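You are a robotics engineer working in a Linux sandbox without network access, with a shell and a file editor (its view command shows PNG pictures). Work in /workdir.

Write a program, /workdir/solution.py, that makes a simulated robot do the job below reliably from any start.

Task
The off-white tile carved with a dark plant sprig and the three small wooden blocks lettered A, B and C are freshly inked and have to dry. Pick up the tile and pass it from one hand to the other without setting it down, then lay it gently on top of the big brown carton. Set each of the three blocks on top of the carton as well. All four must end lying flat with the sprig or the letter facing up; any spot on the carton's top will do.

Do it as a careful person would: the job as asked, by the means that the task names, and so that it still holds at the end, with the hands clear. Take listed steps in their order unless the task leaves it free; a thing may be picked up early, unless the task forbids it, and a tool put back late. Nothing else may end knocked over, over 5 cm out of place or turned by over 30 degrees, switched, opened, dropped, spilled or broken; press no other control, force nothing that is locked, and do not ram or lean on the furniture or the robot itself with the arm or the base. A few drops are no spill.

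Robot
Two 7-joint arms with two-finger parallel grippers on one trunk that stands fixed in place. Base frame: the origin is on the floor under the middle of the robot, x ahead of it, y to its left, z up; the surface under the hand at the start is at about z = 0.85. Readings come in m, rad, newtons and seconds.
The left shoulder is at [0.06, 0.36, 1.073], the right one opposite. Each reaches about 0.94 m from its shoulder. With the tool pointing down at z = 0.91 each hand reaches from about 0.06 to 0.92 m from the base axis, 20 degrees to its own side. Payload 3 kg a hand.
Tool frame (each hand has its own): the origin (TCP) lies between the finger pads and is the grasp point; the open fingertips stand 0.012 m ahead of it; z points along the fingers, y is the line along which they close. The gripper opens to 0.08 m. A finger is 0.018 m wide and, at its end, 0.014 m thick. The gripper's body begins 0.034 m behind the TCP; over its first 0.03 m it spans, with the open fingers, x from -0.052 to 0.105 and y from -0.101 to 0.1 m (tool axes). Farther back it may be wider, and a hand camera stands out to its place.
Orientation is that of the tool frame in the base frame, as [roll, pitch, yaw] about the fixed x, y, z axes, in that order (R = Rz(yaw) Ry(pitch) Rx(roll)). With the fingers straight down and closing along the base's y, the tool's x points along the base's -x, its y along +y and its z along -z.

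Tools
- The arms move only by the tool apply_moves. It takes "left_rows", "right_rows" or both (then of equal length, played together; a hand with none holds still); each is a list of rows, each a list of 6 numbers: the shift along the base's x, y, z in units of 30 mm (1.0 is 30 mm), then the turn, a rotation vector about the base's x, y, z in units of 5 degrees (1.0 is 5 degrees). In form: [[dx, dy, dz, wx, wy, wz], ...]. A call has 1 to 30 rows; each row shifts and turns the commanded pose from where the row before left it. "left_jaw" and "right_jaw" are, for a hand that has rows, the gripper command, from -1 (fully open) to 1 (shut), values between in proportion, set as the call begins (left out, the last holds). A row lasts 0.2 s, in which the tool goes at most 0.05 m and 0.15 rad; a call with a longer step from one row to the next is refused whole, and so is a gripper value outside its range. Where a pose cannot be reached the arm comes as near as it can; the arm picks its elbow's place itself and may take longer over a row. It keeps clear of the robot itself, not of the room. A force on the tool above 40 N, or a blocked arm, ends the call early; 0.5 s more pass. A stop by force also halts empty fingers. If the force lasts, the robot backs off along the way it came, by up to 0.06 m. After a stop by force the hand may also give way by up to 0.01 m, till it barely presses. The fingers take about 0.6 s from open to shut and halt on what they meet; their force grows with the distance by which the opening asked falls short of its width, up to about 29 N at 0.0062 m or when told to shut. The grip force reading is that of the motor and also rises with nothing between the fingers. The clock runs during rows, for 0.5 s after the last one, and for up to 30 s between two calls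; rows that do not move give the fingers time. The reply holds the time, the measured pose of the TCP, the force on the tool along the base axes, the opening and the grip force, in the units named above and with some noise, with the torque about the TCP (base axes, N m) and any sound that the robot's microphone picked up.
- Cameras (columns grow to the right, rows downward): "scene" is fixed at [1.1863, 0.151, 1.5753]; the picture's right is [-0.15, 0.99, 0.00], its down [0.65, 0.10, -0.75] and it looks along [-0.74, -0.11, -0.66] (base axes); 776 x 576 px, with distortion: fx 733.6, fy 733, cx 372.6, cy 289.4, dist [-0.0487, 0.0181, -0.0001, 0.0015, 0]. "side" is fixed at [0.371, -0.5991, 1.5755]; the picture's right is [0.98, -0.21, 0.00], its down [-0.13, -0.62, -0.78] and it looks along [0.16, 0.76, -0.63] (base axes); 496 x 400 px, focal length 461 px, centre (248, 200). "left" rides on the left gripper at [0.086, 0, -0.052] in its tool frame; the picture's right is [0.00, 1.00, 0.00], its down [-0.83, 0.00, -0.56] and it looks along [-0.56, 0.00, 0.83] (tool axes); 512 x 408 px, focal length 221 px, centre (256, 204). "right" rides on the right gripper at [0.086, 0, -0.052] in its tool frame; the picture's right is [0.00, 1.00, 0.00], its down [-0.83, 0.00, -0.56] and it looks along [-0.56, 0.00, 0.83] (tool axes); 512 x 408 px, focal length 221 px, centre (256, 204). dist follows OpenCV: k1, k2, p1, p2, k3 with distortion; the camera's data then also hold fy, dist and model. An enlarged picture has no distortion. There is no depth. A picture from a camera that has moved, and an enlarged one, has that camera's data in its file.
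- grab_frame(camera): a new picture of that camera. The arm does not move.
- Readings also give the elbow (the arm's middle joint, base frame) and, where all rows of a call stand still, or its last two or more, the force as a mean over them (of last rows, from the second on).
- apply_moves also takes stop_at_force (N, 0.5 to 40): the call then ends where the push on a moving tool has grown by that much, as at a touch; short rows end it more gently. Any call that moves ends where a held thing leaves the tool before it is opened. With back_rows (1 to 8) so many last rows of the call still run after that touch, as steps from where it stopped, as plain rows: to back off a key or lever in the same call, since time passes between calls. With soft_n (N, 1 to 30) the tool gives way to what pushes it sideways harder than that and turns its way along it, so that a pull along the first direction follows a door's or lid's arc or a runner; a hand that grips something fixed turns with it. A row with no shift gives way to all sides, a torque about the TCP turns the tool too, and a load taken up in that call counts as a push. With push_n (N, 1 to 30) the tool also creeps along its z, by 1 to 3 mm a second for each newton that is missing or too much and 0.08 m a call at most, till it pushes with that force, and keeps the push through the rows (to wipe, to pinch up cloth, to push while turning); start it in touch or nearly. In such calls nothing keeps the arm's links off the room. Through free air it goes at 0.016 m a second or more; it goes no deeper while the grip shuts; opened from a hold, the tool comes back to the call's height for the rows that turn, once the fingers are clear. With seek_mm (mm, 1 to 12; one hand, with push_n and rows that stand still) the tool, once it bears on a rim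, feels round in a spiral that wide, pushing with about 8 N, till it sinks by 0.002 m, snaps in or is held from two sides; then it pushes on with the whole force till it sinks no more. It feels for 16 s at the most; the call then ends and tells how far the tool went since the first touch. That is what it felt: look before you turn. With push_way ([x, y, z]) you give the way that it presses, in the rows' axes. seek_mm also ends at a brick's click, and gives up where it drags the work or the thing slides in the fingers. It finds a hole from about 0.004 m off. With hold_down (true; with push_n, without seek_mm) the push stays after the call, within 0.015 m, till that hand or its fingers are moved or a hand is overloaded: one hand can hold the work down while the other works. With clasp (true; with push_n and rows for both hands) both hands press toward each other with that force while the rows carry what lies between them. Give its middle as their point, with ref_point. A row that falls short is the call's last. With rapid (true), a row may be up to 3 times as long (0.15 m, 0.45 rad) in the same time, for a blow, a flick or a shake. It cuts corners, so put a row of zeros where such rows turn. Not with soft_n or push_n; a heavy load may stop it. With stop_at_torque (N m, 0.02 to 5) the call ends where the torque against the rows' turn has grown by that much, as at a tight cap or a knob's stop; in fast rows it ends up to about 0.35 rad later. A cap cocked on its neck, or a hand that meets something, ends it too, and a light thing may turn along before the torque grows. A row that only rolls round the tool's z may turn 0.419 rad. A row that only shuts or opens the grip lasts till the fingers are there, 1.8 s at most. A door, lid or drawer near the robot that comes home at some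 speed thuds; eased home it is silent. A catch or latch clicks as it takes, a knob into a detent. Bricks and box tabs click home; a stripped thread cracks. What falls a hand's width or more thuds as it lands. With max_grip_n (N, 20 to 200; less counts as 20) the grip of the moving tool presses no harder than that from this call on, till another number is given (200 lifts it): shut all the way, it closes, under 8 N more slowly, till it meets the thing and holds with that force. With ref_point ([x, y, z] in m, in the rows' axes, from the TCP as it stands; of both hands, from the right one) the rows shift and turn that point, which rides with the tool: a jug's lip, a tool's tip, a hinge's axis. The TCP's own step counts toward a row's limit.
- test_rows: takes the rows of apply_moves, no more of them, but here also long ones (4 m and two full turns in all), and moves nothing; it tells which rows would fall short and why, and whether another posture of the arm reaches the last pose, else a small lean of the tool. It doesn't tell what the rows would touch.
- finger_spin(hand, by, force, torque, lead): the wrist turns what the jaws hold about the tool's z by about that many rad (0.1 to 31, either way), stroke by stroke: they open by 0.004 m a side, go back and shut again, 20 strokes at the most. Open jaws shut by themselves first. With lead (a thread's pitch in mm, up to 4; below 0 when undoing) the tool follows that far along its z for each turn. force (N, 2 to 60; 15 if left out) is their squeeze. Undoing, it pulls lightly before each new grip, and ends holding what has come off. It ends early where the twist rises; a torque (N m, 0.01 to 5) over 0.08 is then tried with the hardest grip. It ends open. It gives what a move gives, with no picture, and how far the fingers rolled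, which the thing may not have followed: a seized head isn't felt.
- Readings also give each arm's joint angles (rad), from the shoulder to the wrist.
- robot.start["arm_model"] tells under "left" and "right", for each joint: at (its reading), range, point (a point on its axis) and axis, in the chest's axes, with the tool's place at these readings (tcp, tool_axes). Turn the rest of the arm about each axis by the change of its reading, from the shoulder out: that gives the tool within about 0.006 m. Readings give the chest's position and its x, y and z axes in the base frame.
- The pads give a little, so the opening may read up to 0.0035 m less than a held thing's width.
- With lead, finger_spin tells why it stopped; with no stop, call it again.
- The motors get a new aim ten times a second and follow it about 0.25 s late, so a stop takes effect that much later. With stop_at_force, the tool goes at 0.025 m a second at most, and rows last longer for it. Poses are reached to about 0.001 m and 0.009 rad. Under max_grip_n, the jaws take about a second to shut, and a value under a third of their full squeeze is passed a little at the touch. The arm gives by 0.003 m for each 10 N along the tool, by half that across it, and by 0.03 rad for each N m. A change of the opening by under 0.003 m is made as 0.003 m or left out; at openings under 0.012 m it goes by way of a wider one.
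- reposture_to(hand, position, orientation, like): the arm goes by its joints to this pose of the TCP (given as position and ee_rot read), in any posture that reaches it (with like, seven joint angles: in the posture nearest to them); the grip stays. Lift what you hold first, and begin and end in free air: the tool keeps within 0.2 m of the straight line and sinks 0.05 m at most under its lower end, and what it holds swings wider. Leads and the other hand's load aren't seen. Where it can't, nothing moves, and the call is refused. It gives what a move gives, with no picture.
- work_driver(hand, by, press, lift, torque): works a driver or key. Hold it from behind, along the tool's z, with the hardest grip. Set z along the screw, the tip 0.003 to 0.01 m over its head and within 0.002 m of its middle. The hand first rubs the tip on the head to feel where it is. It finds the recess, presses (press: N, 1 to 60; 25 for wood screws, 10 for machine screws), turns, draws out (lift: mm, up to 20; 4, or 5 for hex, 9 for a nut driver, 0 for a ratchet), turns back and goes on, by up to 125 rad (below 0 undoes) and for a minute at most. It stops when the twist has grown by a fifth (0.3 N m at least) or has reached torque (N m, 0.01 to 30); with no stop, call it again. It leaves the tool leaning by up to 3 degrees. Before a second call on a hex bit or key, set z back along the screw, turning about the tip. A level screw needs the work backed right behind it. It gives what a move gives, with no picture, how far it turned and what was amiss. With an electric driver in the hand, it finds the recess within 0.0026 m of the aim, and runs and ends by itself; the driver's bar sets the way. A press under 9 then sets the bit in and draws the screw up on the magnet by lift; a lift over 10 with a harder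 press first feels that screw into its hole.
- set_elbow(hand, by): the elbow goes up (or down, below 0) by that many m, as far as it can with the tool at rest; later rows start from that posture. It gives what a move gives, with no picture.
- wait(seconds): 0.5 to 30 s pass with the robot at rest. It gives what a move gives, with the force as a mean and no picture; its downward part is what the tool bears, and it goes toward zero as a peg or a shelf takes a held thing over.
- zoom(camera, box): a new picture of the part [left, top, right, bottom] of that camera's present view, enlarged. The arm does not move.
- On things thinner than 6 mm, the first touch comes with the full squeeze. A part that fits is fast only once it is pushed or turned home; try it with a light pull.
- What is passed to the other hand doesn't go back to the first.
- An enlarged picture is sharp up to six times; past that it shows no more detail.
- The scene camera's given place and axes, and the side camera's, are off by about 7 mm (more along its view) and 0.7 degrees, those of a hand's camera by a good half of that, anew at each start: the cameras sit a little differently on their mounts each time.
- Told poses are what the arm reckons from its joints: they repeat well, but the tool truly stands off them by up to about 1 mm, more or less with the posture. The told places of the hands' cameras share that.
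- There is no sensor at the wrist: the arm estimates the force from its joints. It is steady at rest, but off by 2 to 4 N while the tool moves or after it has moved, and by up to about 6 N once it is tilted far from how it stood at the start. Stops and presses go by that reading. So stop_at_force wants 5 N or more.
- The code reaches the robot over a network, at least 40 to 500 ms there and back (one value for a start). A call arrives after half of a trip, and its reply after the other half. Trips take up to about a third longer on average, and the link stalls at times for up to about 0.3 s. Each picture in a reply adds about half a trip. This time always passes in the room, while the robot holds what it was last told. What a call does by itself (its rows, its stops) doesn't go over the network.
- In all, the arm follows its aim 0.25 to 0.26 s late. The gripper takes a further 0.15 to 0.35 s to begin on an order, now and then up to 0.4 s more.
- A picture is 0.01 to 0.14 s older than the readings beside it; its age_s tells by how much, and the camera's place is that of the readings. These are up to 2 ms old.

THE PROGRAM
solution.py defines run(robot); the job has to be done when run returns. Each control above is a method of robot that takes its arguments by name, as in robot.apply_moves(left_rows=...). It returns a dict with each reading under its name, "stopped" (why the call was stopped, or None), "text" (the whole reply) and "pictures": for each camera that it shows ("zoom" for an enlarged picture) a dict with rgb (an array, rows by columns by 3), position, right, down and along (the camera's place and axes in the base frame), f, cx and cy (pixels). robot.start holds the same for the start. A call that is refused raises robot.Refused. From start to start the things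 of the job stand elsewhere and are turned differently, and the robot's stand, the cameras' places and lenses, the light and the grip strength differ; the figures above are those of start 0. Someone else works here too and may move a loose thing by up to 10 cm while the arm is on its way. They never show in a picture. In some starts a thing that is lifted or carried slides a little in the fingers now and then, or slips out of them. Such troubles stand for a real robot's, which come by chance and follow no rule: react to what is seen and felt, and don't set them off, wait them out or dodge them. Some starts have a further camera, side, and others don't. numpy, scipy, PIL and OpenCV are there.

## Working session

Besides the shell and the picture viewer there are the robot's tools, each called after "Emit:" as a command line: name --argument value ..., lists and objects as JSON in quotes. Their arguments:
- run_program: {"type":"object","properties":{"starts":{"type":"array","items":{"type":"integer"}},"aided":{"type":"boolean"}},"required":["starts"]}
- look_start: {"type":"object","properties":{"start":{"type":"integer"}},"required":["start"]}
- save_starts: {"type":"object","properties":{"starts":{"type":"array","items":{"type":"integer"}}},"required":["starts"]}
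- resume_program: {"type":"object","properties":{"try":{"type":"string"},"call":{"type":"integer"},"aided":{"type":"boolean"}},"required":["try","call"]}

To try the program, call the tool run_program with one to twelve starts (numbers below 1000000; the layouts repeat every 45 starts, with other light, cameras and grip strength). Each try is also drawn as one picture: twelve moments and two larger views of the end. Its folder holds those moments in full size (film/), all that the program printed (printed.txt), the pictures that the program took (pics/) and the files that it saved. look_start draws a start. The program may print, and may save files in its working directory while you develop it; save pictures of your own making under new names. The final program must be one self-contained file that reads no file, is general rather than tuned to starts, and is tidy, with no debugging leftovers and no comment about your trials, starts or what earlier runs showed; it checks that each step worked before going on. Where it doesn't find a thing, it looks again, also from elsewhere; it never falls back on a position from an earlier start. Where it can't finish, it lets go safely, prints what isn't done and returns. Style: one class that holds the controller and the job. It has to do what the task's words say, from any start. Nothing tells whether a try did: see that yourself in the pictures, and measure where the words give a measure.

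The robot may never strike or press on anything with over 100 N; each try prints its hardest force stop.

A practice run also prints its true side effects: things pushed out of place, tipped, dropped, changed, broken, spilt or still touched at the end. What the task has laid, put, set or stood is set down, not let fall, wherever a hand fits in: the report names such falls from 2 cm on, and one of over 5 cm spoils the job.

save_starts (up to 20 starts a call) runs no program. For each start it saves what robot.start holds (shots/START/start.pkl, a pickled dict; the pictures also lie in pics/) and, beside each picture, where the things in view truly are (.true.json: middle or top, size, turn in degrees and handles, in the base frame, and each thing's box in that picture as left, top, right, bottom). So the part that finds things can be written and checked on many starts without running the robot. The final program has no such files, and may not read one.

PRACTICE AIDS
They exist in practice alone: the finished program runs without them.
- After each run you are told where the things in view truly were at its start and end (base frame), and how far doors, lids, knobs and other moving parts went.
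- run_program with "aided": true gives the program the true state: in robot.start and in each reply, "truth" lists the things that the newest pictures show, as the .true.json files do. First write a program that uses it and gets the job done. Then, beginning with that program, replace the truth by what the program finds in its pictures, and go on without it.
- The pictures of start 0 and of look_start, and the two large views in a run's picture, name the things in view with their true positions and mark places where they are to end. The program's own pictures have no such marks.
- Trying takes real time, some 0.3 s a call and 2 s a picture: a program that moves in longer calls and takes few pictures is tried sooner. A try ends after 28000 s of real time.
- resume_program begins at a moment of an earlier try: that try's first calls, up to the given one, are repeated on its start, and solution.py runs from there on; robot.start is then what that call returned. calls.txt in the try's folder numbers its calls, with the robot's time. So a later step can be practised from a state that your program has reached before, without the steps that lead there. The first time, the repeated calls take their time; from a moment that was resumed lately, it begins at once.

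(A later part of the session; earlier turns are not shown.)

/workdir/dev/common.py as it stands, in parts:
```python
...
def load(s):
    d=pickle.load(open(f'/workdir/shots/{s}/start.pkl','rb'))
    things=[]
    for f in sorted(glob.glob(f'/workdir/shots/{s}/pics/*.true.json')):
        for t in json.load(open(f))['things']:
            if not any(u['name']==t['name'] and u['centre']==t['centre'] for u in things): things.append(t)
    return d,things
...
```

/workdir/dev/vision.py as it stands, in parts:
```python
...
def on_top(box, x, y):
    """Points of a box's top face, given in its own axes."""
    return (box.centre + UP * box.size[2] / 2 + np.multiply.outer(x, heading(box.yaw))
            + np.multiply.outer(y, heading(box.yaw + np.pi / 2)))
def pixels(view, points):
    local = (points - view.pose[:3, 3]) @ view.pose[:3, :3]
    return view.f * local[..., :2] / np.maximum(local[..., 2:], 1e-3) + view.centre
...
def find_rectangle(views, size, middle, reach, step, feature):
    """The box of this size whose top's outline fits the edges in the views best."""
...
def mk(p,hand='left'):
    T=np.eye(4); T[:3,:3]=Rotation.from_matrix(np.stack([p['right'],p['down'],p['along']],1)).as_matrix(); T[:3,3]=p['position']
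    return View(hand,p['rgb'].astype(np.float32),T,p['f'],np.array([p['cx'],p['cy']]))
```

```bash
cd /workdir; ls; ls dev runs; cat dev/common.py dev/core.py
```

```text
dev
pics
runs
shots
solution.py
start0
dev:
common.py
core.py
exp.py
kin.py
m0.png
m1.png
m2.png
m3.png
o.png
o2.png
sheet.py
t1.py
t2.py
t3.py
t4.py
t5.py
vision.py

runs:
004_start0
005_start0
006_start0
006_start51
006_start62
006_start64
006_start66
006_start70
006_start72
006_start74
006_start75
006_start78
import pickle,json,glob,numpy as np,cv2
def load(s):
    d=pickle.load(open(f'/workdir/shots/{s}/start.pkl','rb'))
    things=[]
    for f in sorted(glob.glob(f'/workdir/shots/{s}/pics/*.true.json')):
        for t in json.load(open(f))['things']:
            if not any(u['name']==t['name'] and u['centre']==t['centre'] for u in things): things.append(t)
    return d,things
def project(p,P):
    P=np.asarray(P,float); d=P-p['position']
    x=d@p['right']; y=d@p['down']; z=d@p['along']
    z=np.maximum(z,1e-6); x=x/z; y=y/z
    if 'dist' in p and p['dist'] is not None:
        k1,k2,p1,p2,k3=p['dist']; r=x*x+y*y; g=1+k1*r+k2*r*r+k3*r**3
        x,y=x*g+2*p1*x*y+p2*(r+2*x*x), y*g+p1*(r+2*y*y)+2*p2*x*y
    return np.stack([p['cx']+p['f']*x,p['cy']+p.get('fy',p['f'])*y],-1)
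def ortho(p,z,x0,x1,y0,y1,res):
    X,Y=np.meshgrid(np.arange(x1,x0,-res),np.arange(y1,y0,-res),indexing='ij')
    uv=project(p,np.stack([X,Y,np.full_like(X,z)],-1)).astype(np.float32)
    return cv2.remap(p['rgb'],uv[...,0],uv[...,1],cv2.INTER_LINEAR)
def grid(im,x0,x1,y0,y1,res,step=0.1):
    im=im.copy()
    for x in np.arange(np.ceil(x0/step)*step,x1,step):
        r=int(round((x1-x)/res)); im[r:r+1,::3]=(0,255,255); cv2.putText(im,f'{x:.1f}',(2,r-2),0,0.4,(255,255,0),1)
    for y in np.arange(np.ceil(y0/step)*step,y1,step):
        c=int(round((y1-y)/res)); im[::3,c:c+1]=(0,255,255); cv2.putText(im,f'{y:.1f}',(c+2,12),0,0.4,(255,255,0),1)
    return im
def aligned(p,c,yaw,w,h,res):
    ex=np.array([np.cos(yaw),np.sin(yaw),0]); ey=np.array([-np.sin(yaw),np.cos(yaw),0])
    gx=(np.arange(w)-(w-1)/2)*res; gy=(np.arange(h)-(h-1)/2)*res
    uv=project(p,np.array(c)+gx[None,:,None]*ex-gy[:,None,None]*ey).astype(np.float32)
    return cv2.remap(p['rgb'],uv[...,0],uv[...,1],cv2.INTER_CUBIC)
from collections import namedtuple
import numpy as np
from scipy.spatial.transform import Rotation
from common import load
Box = namedtuple("Box", "centre size yaw")
rad=np.radians
UP=np.array([0,0,1.])
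def heading(yaw): 
    yaw=np.asarray(yaw,float); return np.stack([np.cos(yaw),np.sin(yaw),0*yaw],-1)
def down(yaw,tilt=0): return (Rotation.from_euler('z',yaw)*Rotation.from_euler('y',tilt)).as_matrix()@np.diag([-1,1,-1])
def level(yaw,flip,pitch=0):
    z=heading(yaw)*np.cos(pitch)-UP*np.sin(pitch); x=flip*heading(yaw+np.pi/2); return np.stack([x,np.cross(z,x),z],1)
def chain(model,q):
    turn=np.tile(np.eye(3),(len(q),1,1)); shift=np.zeros((len(q),3)); points=[];axes=[]
    for i,(point,axis) in enumerate(zip(model['point'],model['axis'])):
        points.append(turn@point+shift); axes.append(turn@axis)
        turn=turn@Rotation.from_rotvec(np.outer(q[:,i]-model['at'][i],axis)).as_matrix()
        shift=points[-1]-turn@point
    return turn@model['tcp']+shift,turn@model['tool_axes'].T,np.stack(points,1),np.stack(axes,1)
HAND=np.array([[0,y,z,0.03] for y in (-0.074,-0.037,0,0.037,0.074) for z in (-0.062,-0.08)]+[[-0.03,0,-0.058,0.026],[0.082,0,-0.057,0.028],[0.045,0,-0.075,0.02],[0,0,-0.12,0.048],[-0.045,0,-0.125,0.04],[0,0,-0.17,0.048],[0,0,-0.235,0.052]])
def balls(model,q):
    p,R,P,A=chain(model,q)
    fore=A[:,4]*np.sign(((P[:,4]-P[:,3])*A[:,4]).sum(1))[:,None]
    upper=P[:,2]-P[:,1]
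    arm=[(P[:,1]+0.45*upper,0.065),(P[:,1]+0.75*upper,0.065),(P[:,3]+0.055*A[:,3],0.065),(P[:,3]-0.055*A[:,3],0.065),
         (P[:,4]-0.31*fore,0.062),(P[:,4]-0.23*fore,0.06),(P[:,4]-0.15*fore+0.05*A[:,5],0.05),(P[:,4]-0.075*fore+0.08*A[:,5],0.045),(P[:,4]+0.07*A[:,5],0.06),(P[:,4],0.058)]
    c=np.concatenate([np.stack([a for a,_ in arm],1),p[:,None]+HAND[:,:3]@R.transpose(0,2,1)],1)
    return c,np.r_[[r for _,r in arm],HAND[:,3]]
def gap_box(c,box):
    d=np.abs((c-box.centre)@Rotation.from_euler('z',box.yaw).as_matrix())-np.array(box.size)/2
    return np.linalg.norm(np.maximum(d,0),axis=-1)+np.minimum(d.max(-1),0)
def follow(model,q,goals,boxes=()):
    q=np.array(q); n=len(q); lo,hi=model['range'].T
    margin=np.full(n,9.); clear=np.full(n,9.); ok=np.ones(n,bool)
    p0,R0,_,_=chain(model,q)
    for p1,R1 in goals:
        w=Rotation.from_matrix(R1@R0.transpose(0,2,1)).as_rotvec()
        steps=int(max(1,np.linalg.norm(p1-p0,axis=1).max()/0.02,np.linalg.norm(w,axis=1).max()/0.07))+1
        for s in np.arange(1,steps+1)/steps:
            pt=p0+s*(p1-p0); Rt=Rotation.from_rotvec(w*s).as_matrix()@R0; qs=q
            for it in range(2):
                p,R,P,A=chain(model,q)
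                e=np.c_[pt-p,0.15*np.cross(R,Rt,axis=1).sum(2)]
                J=np.concatenate([np.cross(A,p[:,None]-P),0.3*A],2)
                q=np.clip(q+(J@np.linalg.solve(J.transpose(0,2,1)@J+1e-4*np.eye(6),e[...,None]))[...,0],lo,hi)
            ok&=(np.linalg.norm(e,axis=1)<0.003)&(np.abs(q-qs).max(1)<0.3)
            margin=np.minimum(margin,np.minimum(np.minimum(q-lo,hi-q).min(1),q[:,3]-0.47))
            c,r=balls(model,q)
            for b in boxes: clear=np.minimum(clear,(gap_box(c,b)-r).min(1))
        p0,R0=np.broadcast_to(p1,p0.shape),np.broadcast_to(R1,R0.shape)
    return q,np.where(ok,margin,-1),clear
d,T=load(0); chest=np.array(d['chest position'])
M={}
for h in ('left','right'):
    m={k:np.array(v,float) for k,v in d['arm_model'][h].items()}; m['point']+=chest; m['tcp']+=chest; m['axis']/=np.linalg.norm(m['axis'],axis=1)[:,None]; M[h]=m
np.set_printoptions(precision=2,suppress=True,linewidth=200)
def layout(s):
    d,T=load(s); g=lambda n:[Box(np.array(t['centre']),tuple(t['size']),rad(t['yaw'])) for t in T if t['name']==n]
    bk=g('edition book'); pa=[t for t in T if t['name']=='etching paper']
    return g('lino block')[0],g('stock carton')[0],g('type block'),bk
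```

```bash
cd /workdir; cat dev/vision.py; cat dev/exp.py; cat dev/sheet.py; cat solution.py
```

```text
from collections import namedtuple
import cv2
import numpy as np
from scipy.optimize import least_squares, minimize
from scipy.spatial.transform import Rotation
Box = namedtuple("Box", "centre size yaw")
UP=np.array([0,0,1.])
rad=np.radians
TILE=np.array([0.09,0.12,0.012]); BLOCK=np.array([0.034,0.05,0.023]); CARTON=np.array([0.24,0.28,0.2]); TABLE=np.array([0.66,0.62,0.85])
# Pen strokes of the prints, in mm from the face's middle: width, then x, y of each point.
PRINTS = {
    "tile": [(1, -32.5, -43.4, 32.5, -43.4, 32.5, 43.4, -32.5, 43.4, -32.5, -43.4),
             (2, 1, -39, 1, -25), (14, 1.3, -20, 0, -8), (4, -1, -5, -1.3, 31),
             (4, -3, -8, -15.5, 19), (4, 3, -8, 19, 19)],
    "A": [(6, -0.6, 11, -8, -10.5), (2.6, 2.4, 12.5, 11.9, -12.3), (2.2, -3, -3.6, 8, -3.6),
          (1.8, -13.3, -12.5, -3, -12.5), (1.8, 7.3, -12.5, 13.8, -12.5)],
    "B": [(6.8, 7.2, 11.3, 7.2, -10.8), (2, 13.3, 13.7, -4, 13.7), (2, 13.3, -13.1, -5, -13.1),
          (2, 4, 1.1, -5, 1.1), (6.6, -6.3, 10.5, -7.6, 8, -6.3, 5.3),
          (6.8, -8, -2.6, -9.9, -6, -8, -9.8)],
    "C": [(6.6, 7.6, 8, 9.9, 2.5, 9.9, -2.5, 7.6, -7.6),
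          (2.2, -10.1, 7, -10.1, 11.7, -2, 13.1, 4, 12.3, 8, 9),
          (2.2, -10.3, -6, -9.8, -11.3, -2, -12.6, 4, -11.8, 8, -8.5)],
}
SIZES={"tile":TILE,"A":BLOCK,"B":BLOCK,"C":BLOCK}

def heading(yaw):
    yaw = np.asarray(yaw, float)
    return np.stack([np.cos(yaw), np.sin(yaw), 0 * yaw], -1)
def top(box): return box.centre[2] + box.size[2] / 2
def on_top(box, x, y):
    """Points of a box's top face, given in its own axes."""
    return (box.centre + UP * box.size[2] / 2 + np.multiply.outer(x, heading(box.yaw))
            + np.multiply.outer(y, heading(box.yaw + np.pi / 2)))
def pixels(view, points):
    local = (points - view.pose[:3, 3]) @ view.pose[:3, :3]
    return view.f * local[..., :2] / np.maximum(local[..., 2:], 1e-3) + view.centre
View=namedtuple("View","hand rgb pose f centre")
def sample(view, points):
    """Colours of a grid of points in a view; NaN outside the picture."""
    uv = pixels(view, points).astype(np.float32)
    return cv2.remap(view.rgb, uv[..., 0], uv[..., 1], cv2.INTER_LINEAR, borderValue=(np.nan,) * 3)
def lattice(centre, reach, step):
    """A level square grid of points: x along its columns, y along its rows."""
    ticks = np.arange(-round(reach / step), round(reach / step) + 1) * step
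    x, y = np.meshgrid(ticks, ticks)
    return centre + np.stack([x, y, 0 * x], -1)
def drawing(name, step, blur):
    """The face of a thing as a square picture, 1 where blank and 0 where inked."""
    n = 2 * round(SIZES[name][1] / 2 / step) + 1
    fine = 9
    scale = fine * 0.001 / step
    canvas = np.ones((n * fine, n * fine), np.float32)
    for width, *xy in PRINTS[name]:
        points = np.rint(np.reshape(xy, (-1, 2)) * scale + n * fine // 2).astype(np.int32)
        cv2.polylines(canvas, [points], False, 0, max(1, round(width * scale) - 1))
    return cv2.GaussianBlur(cv2.resize(canvas, (n, n), interpolation=cv2.INTER_AREA), (0, 0), blur / step)
def ink_shade(rgb,name): return rgb[...,0]+rgb[...,1]
def find_print(view, name, middle, reach, tries=3):
    """The thing whose print lies face up near middle (the level of its face), and its likeness."""
    size = SIZES[name]
    step = 0.004 if name=='tile' else 0.002
    grid = lattice(middle, reach + size[1] / 2, step)
    rgb = sample(view, grid)
    shade = rgb[...,0]+rgb[...,1]
    shade = np.nan_to_num(shade, nan=np.nanmedian(shade) if np.isfinite(shade).any() else 0)
    shade -= shade.mean()
    face = drawing(name, step, 0.7*step)
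    n = len(face)
    disc = (np.linalg.norm(lattice(0, n // 2, 1), axis=2) <= size[0] / 2 / step-0.3).astype(np.float32)
    mean = cv2.filter2D(shade, -1, disc / disc.sum())
    spread = np.sqrt(np.maximum(cv2.filter2D(shade ** 2, -1, disc) - disc.sum() * mean ** 2, 0) + disc.sum() * 60)
    yaws = np.arange(0, 360, 12)
    maps = []
    for yaw in yaws:
        kernel = cv2.warpAffine(face, cv2.getRotationMatrix2D((n // 2, n // 2), -float(yaw), 1), (n, n))
        kernel = (kernel - kernel[disc > 0].mean()) * disc
        maps.append(cv2.filter2D(shade, -1, kernel / np.linalg.norm(kernel)))
    score = np.max(maps, 0) / spread
    found = []
    for _ in range(tries):
        row, col = np.unravel_index(score.argmax(), score.shape)
        guess = Box(grid[row, col] - UP * size[2] / 2, size, rad(yaws[np.argmax([m[row, col] for m in maps])]))
        found.append(fit_print(view, name, guess))
        cv2.circle(score, (int(col), int(row)), n // 3, -1, -1)
    return max(found, key=lambda pair: pair[1])
def fit_print(view, name, guess):
    size = guess.size
    step = size[0] / 36
    pixel = np.linalg.norm(guess.centre - view.pose[:3, 3]) / view.f
    face = drawing(name, step, max(0.8*pixel, 0.012*size[0]))
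    grid = lattice(0, len(face) // 2 * step, step)
    inside = np.all(np.abs(grid[..., :2]) < size[:2] / 2 - max(0.002, 1.2*pixel), -1)
    x, y = grid[inside].T[:2]
    model = (face[inside] - face[inside].mean()) / face[inside].std()
    def moved(d): return Box(guess.centre + [d[0], d[1], 0], size, guess.yaw + 2 * d[2] / size[0])
    def unlikeness(d):
        shade = sample(view, on_top(moved(d), x, y)[None])[0, :, :2].sum(1)
        seen = np.isfinite(shade)
        if seen.mean() < 0.8: return 0.0
        shade = shade[seen] - shade[seen].mean()
        return -np.mean(shade * model[seen]) / np.sqrt(shade.var() + 20)
    best = minimize(unlikeness, np.zeros(3), method="Nelder-Mead", options=dict(initial_simplex=np.vstack([np.zeros(3), np.eye(3) * size[0] / 20]), xatol=1e-4, fatol=1e-3))
    return moved(best.x), -best.fun

def colour(rgb): return np.log(rgb + 12)
def warmth(rgb): return colour(rgb[..., :1]) - colour(rgb[..., 2:])
def find_rectangle(views, size, middle, reach, step, feature):
    """The box of this size whose top's outline fits the edges in the views best."""
    radius = np.hypot(*size[:2]) / 2
    grid = lattice(middle, reach + radius, step)
    slopes = []
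    for view in views:
        image = feature(cv2.resize(sample(view, lattice(middle, (len(grid)*3 // 2) * step/3, step / 3)), grid.shape[:2], interpolation=cv2.INTER_AREA))
        image = cv2.GaussianBlur(image, (0, 0), 0.7).reshape(*grid.shape[:2], -1)
        slopes.append(np.nan_to_num(np.stack(np.gradient(image, axis=(1, 0)), -1)))
    slopes = np.array(slopes)
    xx, xy, yy = [(slopes[..., i] * slopes[..., j]).mean(-1) for i, j in ((0, 0), (0, 1), (1, 1))]
    weight = 1 / (xx + yy + 0.03 ** 2)
    even, odd = ((xx - yy) * weight).mean(0), (2 * xy * weight).mean(0)
    cells = lattice(0, radius + step, step)
    best = (-np.inf, None)
    for yaw in np.arange(0, np.pi, step / radius / 1.2):
        u, v = np.abs(cells @ heading(yaw)) - size[0] / 2, np.abs(cells @ heading(yaw + np.pi / 2)) - size[1] / 2
        kernel = np.maximum(1 - np.abs(u) / step, 0) * (v < 0) - np.maximum(1 - np.abs(v) / step, 0) * (u < 0)
        edges = (even * np.cos(2 * yaw) + odd * np.sin(2 * yaw)).astype(np.float32)
        score = cv2.filter2D(edges, -1, kernel / np.abs(kernel).sum(), borderType=cv2.BORDER_CONSTANT)
        peak = np.unravel_index(score.argmax(), score.shape)
        if score[peak] > best[0]: best = (score[peak], Box(grid[peak] - UP * size[2] / 2, size, yaw))
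    return best[1], best[0]
def mk(p,hand='left'):
    T=np.eye(4); T[:3,:3]=Rotation.from_matrix(np.stack([p['right'],p['down'],p['along']],1)).as_matrix(); T[:3,3]=p['position']
    return View(hand,p['rgb'].astype(np.float32),T,p['f'],np.array([p['cx'],p['cy']]))
import numpy as np, time, pickle, os
from scipy.spatial.transform import Rotation as Rot
rad=np.radians
def down(yaw,tilt=0): return (Rot.from_euler('z',yaw)*Rot.from_euler('y',tilt)).as_matrix()@np.diag([-1,1,-1])
def side(yaw,pitch,flip):
    z=np.array([np.cos(yaw)*np.cos(pitch),np.sin(yaw)*np.cos(pitch),-np.sin(pitch)]); x=flip*np.array([-np.sin(yaw),np.cos(yaw),0]); return np.stack([x,np.cross(z,x),z],1)
class X:
    def __init__(s,robot): s.b=robot; s.r=robot.start
    def pose(s,h): return np.array(s.r[h+'_position']), Rot.from_euler('xyz',s.r[h+'_ee_rot']).as_matrix()
    def rows(s,h,p,R,v=0.045,wv=0.14):
        p0,R0=s.pose(h); R=R0 if R is None else R; d=np.array(p)-p0; w=Rot.from_matrix(R@R0.T).as_rotvec()
        n=int(min(30,max(1,np.ceil(np.linalg.norm(d)/v),np.ceil(np.linalg.norm(w)/wv))))
        return [list(np.r_[d/n/0.03,w/n/np.radians(5)])]*n
    def show(s,h,tag=''):
        r=s.r; print(tag,h,'t',r['time'],r['stopped'],r[h+'_position'],r[h+'_ee_rot'],'F',r[h+'_ft_force'],'w',r[h+'_grip_width'],r[h+'_gripper_force'],r[h+'_joint angles'])
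        extra=[l for l in r['text'].split('\n') if not l.startswith(('time','left','right','chest'))]
        if extra: print('      ',[e[:300] for e in extra])
    def go(s,h,p,R=None,v=0.045,wv=0.14,jaw=None,**k):
        if jaw is not None: k[h+'_jaw']=1-jaw/0.04
        s.r=s.b.apply_moves(**{h+'_rows':s.rows(h,p,R,v,wv)},**k); s.show(h,'go')
    def jaw(s,h,w,**k):
        s.r=s.b.apply_moves(**{h+'_rows':[[0]*6],h+'_jaw':1-w/0.04},**k); s.show(h,'jaw')
    def pic(s,c,names=('lino block',)):
        r=s.b.grab_frame(camera=c)
        if 'truth' in r: print('   truth',[(t['name'],t['centre'],t.get('yaw'),t.get('tilt')) for t in r['truth'] if t['name'] in names])
        return r
import sys,glob,cv2,numpy as np
d=sys.argv[1]; pats=sys.argv[2:] or ['*']
fs=sorted(f for p in pats for f in glob.glob(f'{d}/pics/{p}.png') if '/000_' not in f)
ims=[]
for f in fs:
    im=cv2.resize(cv2.imread(f),(480,376),interpolation=cv2.INTER_AREA); cv2.putText(im,f.split('/')[-1][:-4],(4,18),0,0.6,(0,255,255),2); ims.append(im)
n=min(4,len(ims))
while len(ims)%n: ims.append(np.zeros_like(ims[0]))
cv2.imwrite('/workdir/dev/o.png',np.vstack([np.hstack(ims[i:i+n]) for i in range(0,len(ims),n)]))
import numpy as np, time, pickle, os
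from scipy.spatial.transform import Rotation as Rot
rad=np.radians
def down(yaw,tilt=0): return (Rot.from_euler('z',yaw)*Rot.from_euler('y',tilt)).as_matrix()@np.diag([-1,1,-1])
def side(yaw,pitch,flip):
    z=np.array([np.cos(yaw)*np.cos(pitch),np.sin(yaw)*np.cos(pitch),-np.sin(pitch)]); x=flip*np.array([-np.sin(yaw),np.cos(yaw),0]); return np.stack([x,np.cross(z,x),z],1)
class X:
    def __init__(s,robot): s.b=robot; s.r=robot.start
    def pose(s,h): return np.array(s.r[h+'_position']), Rot.from_euler('xyz',s.r[h+'_ee_rot']).as_matrix()
    def rows(s,h,p,R,v=0.045,wv=0.14):
        p0,R0=s.pose(h); R=R0 if R is None else R; d=np.array(p)-p0; w=Rot.from_matrix(R@R0.T).as_rotvec()
        n=int(min(30,max(1,np.ceil(np.linalg.norm(d)/v),np.ceil(np.linalg.norm(w)/wv))))
        return [list(np.r_[d/n/0.03,w/n/np.radians(5)])]*n
    def show(s,h,tag=''):
        r=s.r; print(tag,h,'t',r['time'],r['stopped'],r[h+'_position'],r[h+'_ee_rot'],'F',r[h+'_ft_force'],'w',r[h+'_grip_width'],r[h+'_gripper_force'],r[h+'_joint angles'])
        extra=[l for l in r['text'].split('\n') if not l.startswith(('time','left','right','chest'))]
        if extra: print('      ',[e[:300] for e in extra])
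    def go(s,h,p,R=None,v=0.045,wv=0.14,jaw=None,**k):
        if jaw is not None: k[h+'_jaw']=1-jaw/0.04
        s.r=s.b.apply_moves(**{h+'_rows':s.rows(h,p,R,v,wv)},**k); s.show(h,'go')
    def jaw(s,h,w,**k):
        s.r=s.b.apply_moves(**{h+'_rows':[[0]*6],h+'_jaw':1-w/0.04},**k); s.show(h,'jaw')
    def pic(s,c,names=('lino block',)):
        r=s.b.grab_frame(camera=c)
        if 'truth' in r: print('   truth',[(t['name'],t['centre'],t.get('yaw'),t.get('tilt')) for t in r['truth'] if t['name'] in names])
        return r
def cam(c,yaw,tilt):
    R=down(rad(yaw),rad(tilt)); return np.array(c)-R@[0.086,0,-0.052],R
def both(x,L,Rr):
    a=x.rows('left',*L); b=x.rows('right',*Rr); n=max(len(a),len(b))
    a=[list(np.array(a[0])*len(a)/n)]*n; b=[list(np.array(b[0])*len(b)/n)]*n
    x.r=x.b.apply_moves(left_rows=a+[[0]*6],right_rows=b+[[0]*6])
def run(robot):
    x=X(robot); out=[]
    for L,Rr in [(cam((0.40,0.21,1.30),0,20),cam((0.50,-0.22,1.42),0,10)),(cam((0.55,0.16,1.25),0,25),cam((0.40,-0.30,1.33),15,0))]:
        both(x,L,Rr)
        for h in ('left','right'):
            out.append(robot.grab_frame(camera=h)['pictures'][h])
    pickle.dump(out,open('views.pkl','wb'))
    T=robot.start['truth']
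    tile=[t for t in T if t['name']=='lino block'][0]
    if abs(tile['centre'][0]-0.42)+abs(tile['centre'][1]-0.078)<0.002:
        out=[]
        for t in T:
            if t['name'] in('lino block','type block'):
                c=np.array(t['centre']); c[2]+=t['size'][2]/2
                x.go('left',*cam(c+[0,0,0.2],0,20)); robot.wait(seconds=0.5)
                h=75 if t['name']=='lino block' else 40
                out.append((t,robot.zoom(camera='left',box=[256-h*1.255,149-h,256+h*1.255,149+h])['pictures']['zoom']))
        pickle.dump(out,open('close.pkl','wb'))
```

View /workdir/start0/pics/000_scene.png

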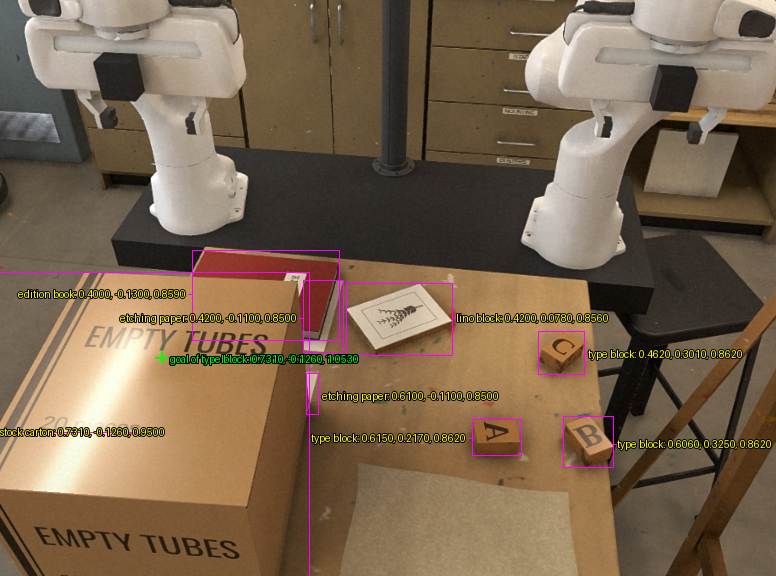

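```bash
cd /workdir; cat > dev/v1.py <<'E'
import pickle,numpy as np,cv2,sys
rows=[]
for s in (0,62,66,72):
    V=pickle.load(open(f'/workdir/runs/006_start{s}/views.pkl','rb'))
    rows.append(np.hstack([cv2.resize(v['rgb'],(440,350),interpolation=cv2.INTER_AREA) for v in V]))
cv2.imwrite('/workdir/dev/o.png',np.vstack(rows)[...,::-1])
E
python dev/v1.py
```

```text
(no output)
```

View /workdir/dev/o.png

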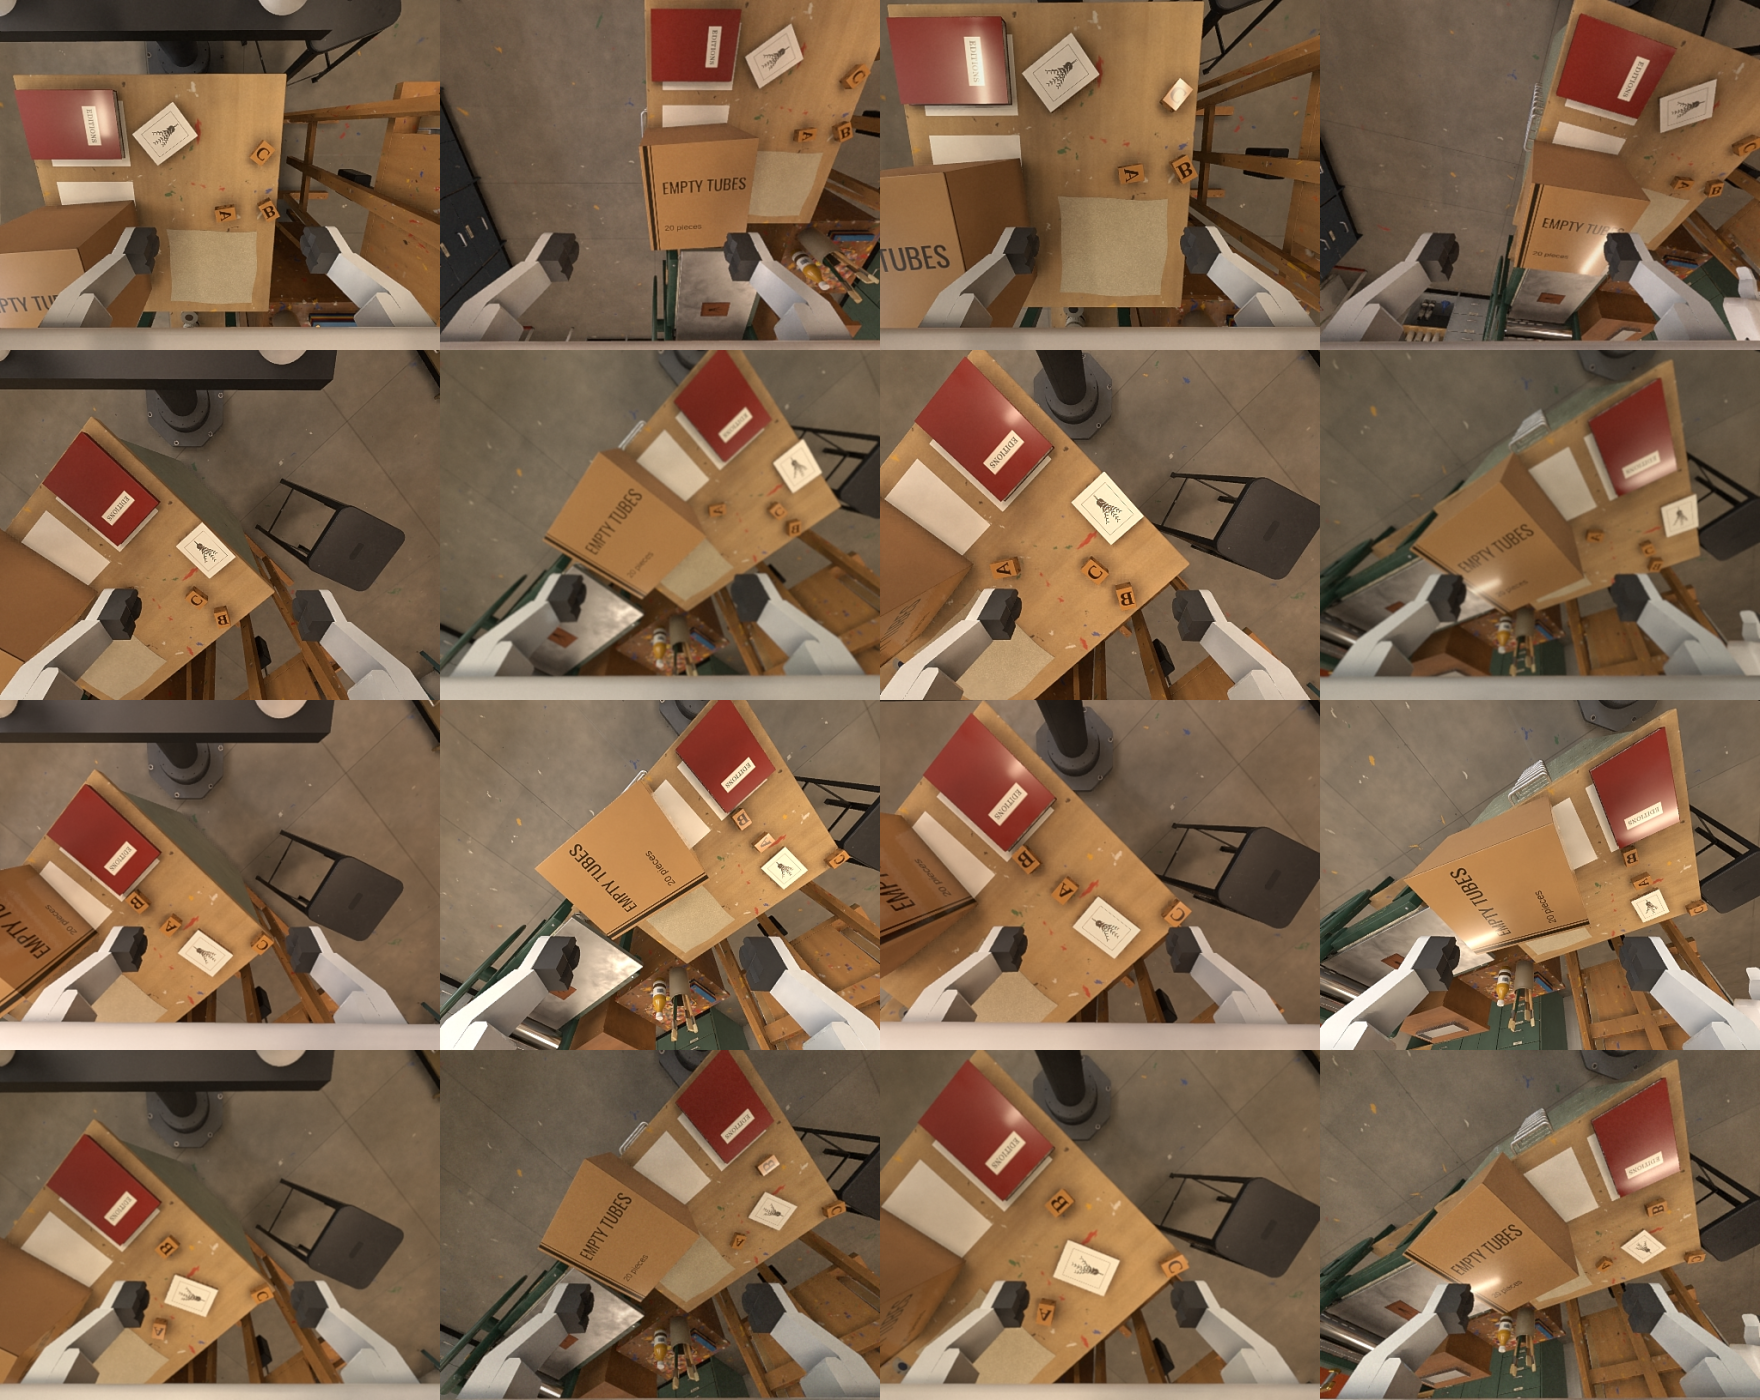

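```bash
cd /workdir/dev; cat > t6.py <<'E'
import pickle,time,numpy as np,cv2
from common import load
from vision import *
np.set_printoptions(precision=3,suppress=True,linewidth=200)
ims=[]
for s in (0,62,66,72,74,64,70,75,78,51):
    P=pickle.load(open(f'/workdir/runs/006_start{s}/views.pkl','rb')); V=[mk(p) for p in P]
    d,T=load(s%45); c=[t for t in T if t['name']=='stock carton'][0]
    t0=time.time()
    b,sc=find_rectangle([V[1],V[3]],CARTON,np.array([0.72,-0.15,1.05]),0.25,0.006,colour)
    t1=time.time()
    tb,st=find_rectangle(V,TABLE,np.array([0.65,0,0.85]),0.2,0.01,warmth)
    print(s,'carton',(b.centre-c['centre'])*1000,round((np.degrees(b.yaw)-c['yaw']+90)%180-90,1),round(sc,2),round(t1-t0,2),'table',tb.centre,round(np.degrees(tb.yaw),1),round(st,2),round(time.time()-t1,2))
    row=[]
    for v,p in zip(V,P):
        im=p['rgb'].copy()
        for bb in (b,tb):
            q=on_top(bb,np.array([1,1,-1,-1])*bb.size[0]/2,np.array([1,-1,-1,1])*bb.size[1]/2)
            cv2.polylines(im,[np.rint(pixels(v,q)*16).astype(np.int32)],True,(0,255,255),1,cv2.LINE_AA,4)
        row.append(im)
    ims.append(np.hstack([row[2],row[1]]))
cv2.imwrite('o.png',np.vstack([np.hstack(ims[i:i+2]) for i in range(0,8,2)])[...,::-1])
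E
python t6.py
```

```text
0 carton [ 1. -6.  0.] 0.8 0.64 0.44 table [0.67  0.04  0.425] 0.0 0.24 0.69
62 carton [-10.  -2.   0.] -1.2 0.64 0.4 table [ 0.71  -0.09   0.425] 135.0 0.3 0.68
66 carton [-2. -4.  0.] 0.3 0.66 0.4 table [ 0.71  -0.09   0.425] 133.9 0.36 0.68
72 carton [-4. -1.  0.] -1.1 0.7 0.42 table [ 0.71  -0.09   0.425] 133.9 0.32 0.68
74 carton [-1. -3.  0.] 1.6 0.59 0.41 table [ 0.72  -0.02   0.425] 136.0 0.31 0.67
64 carton [6. 3. 0.] 0.0 0.74 0.31 table [ 0.67  -0.01   0.425] 0.0 0.36 0.52
70 carton [-6.  2.  0.] -0.9 0.7 0.31 table [ 0.66  -0.01   0.425] 0.0 0.29 0.52
75 carton [6. 0. 0.] 0.8 0.71 0.42 table [ 0.61  -0.01   0.425] 0.0 0.27 0.71
78 carton [-14. -10.   0.] 0.5 0.64 0.41 table [ 0.66  -0.04   0.425] 89.6 0.27 0.69
51 carton [5. 3. 0.] -1.0 0.69 0.42 table [ 0.92  -0.01   0.425] 2.1 0.24 0.68
```

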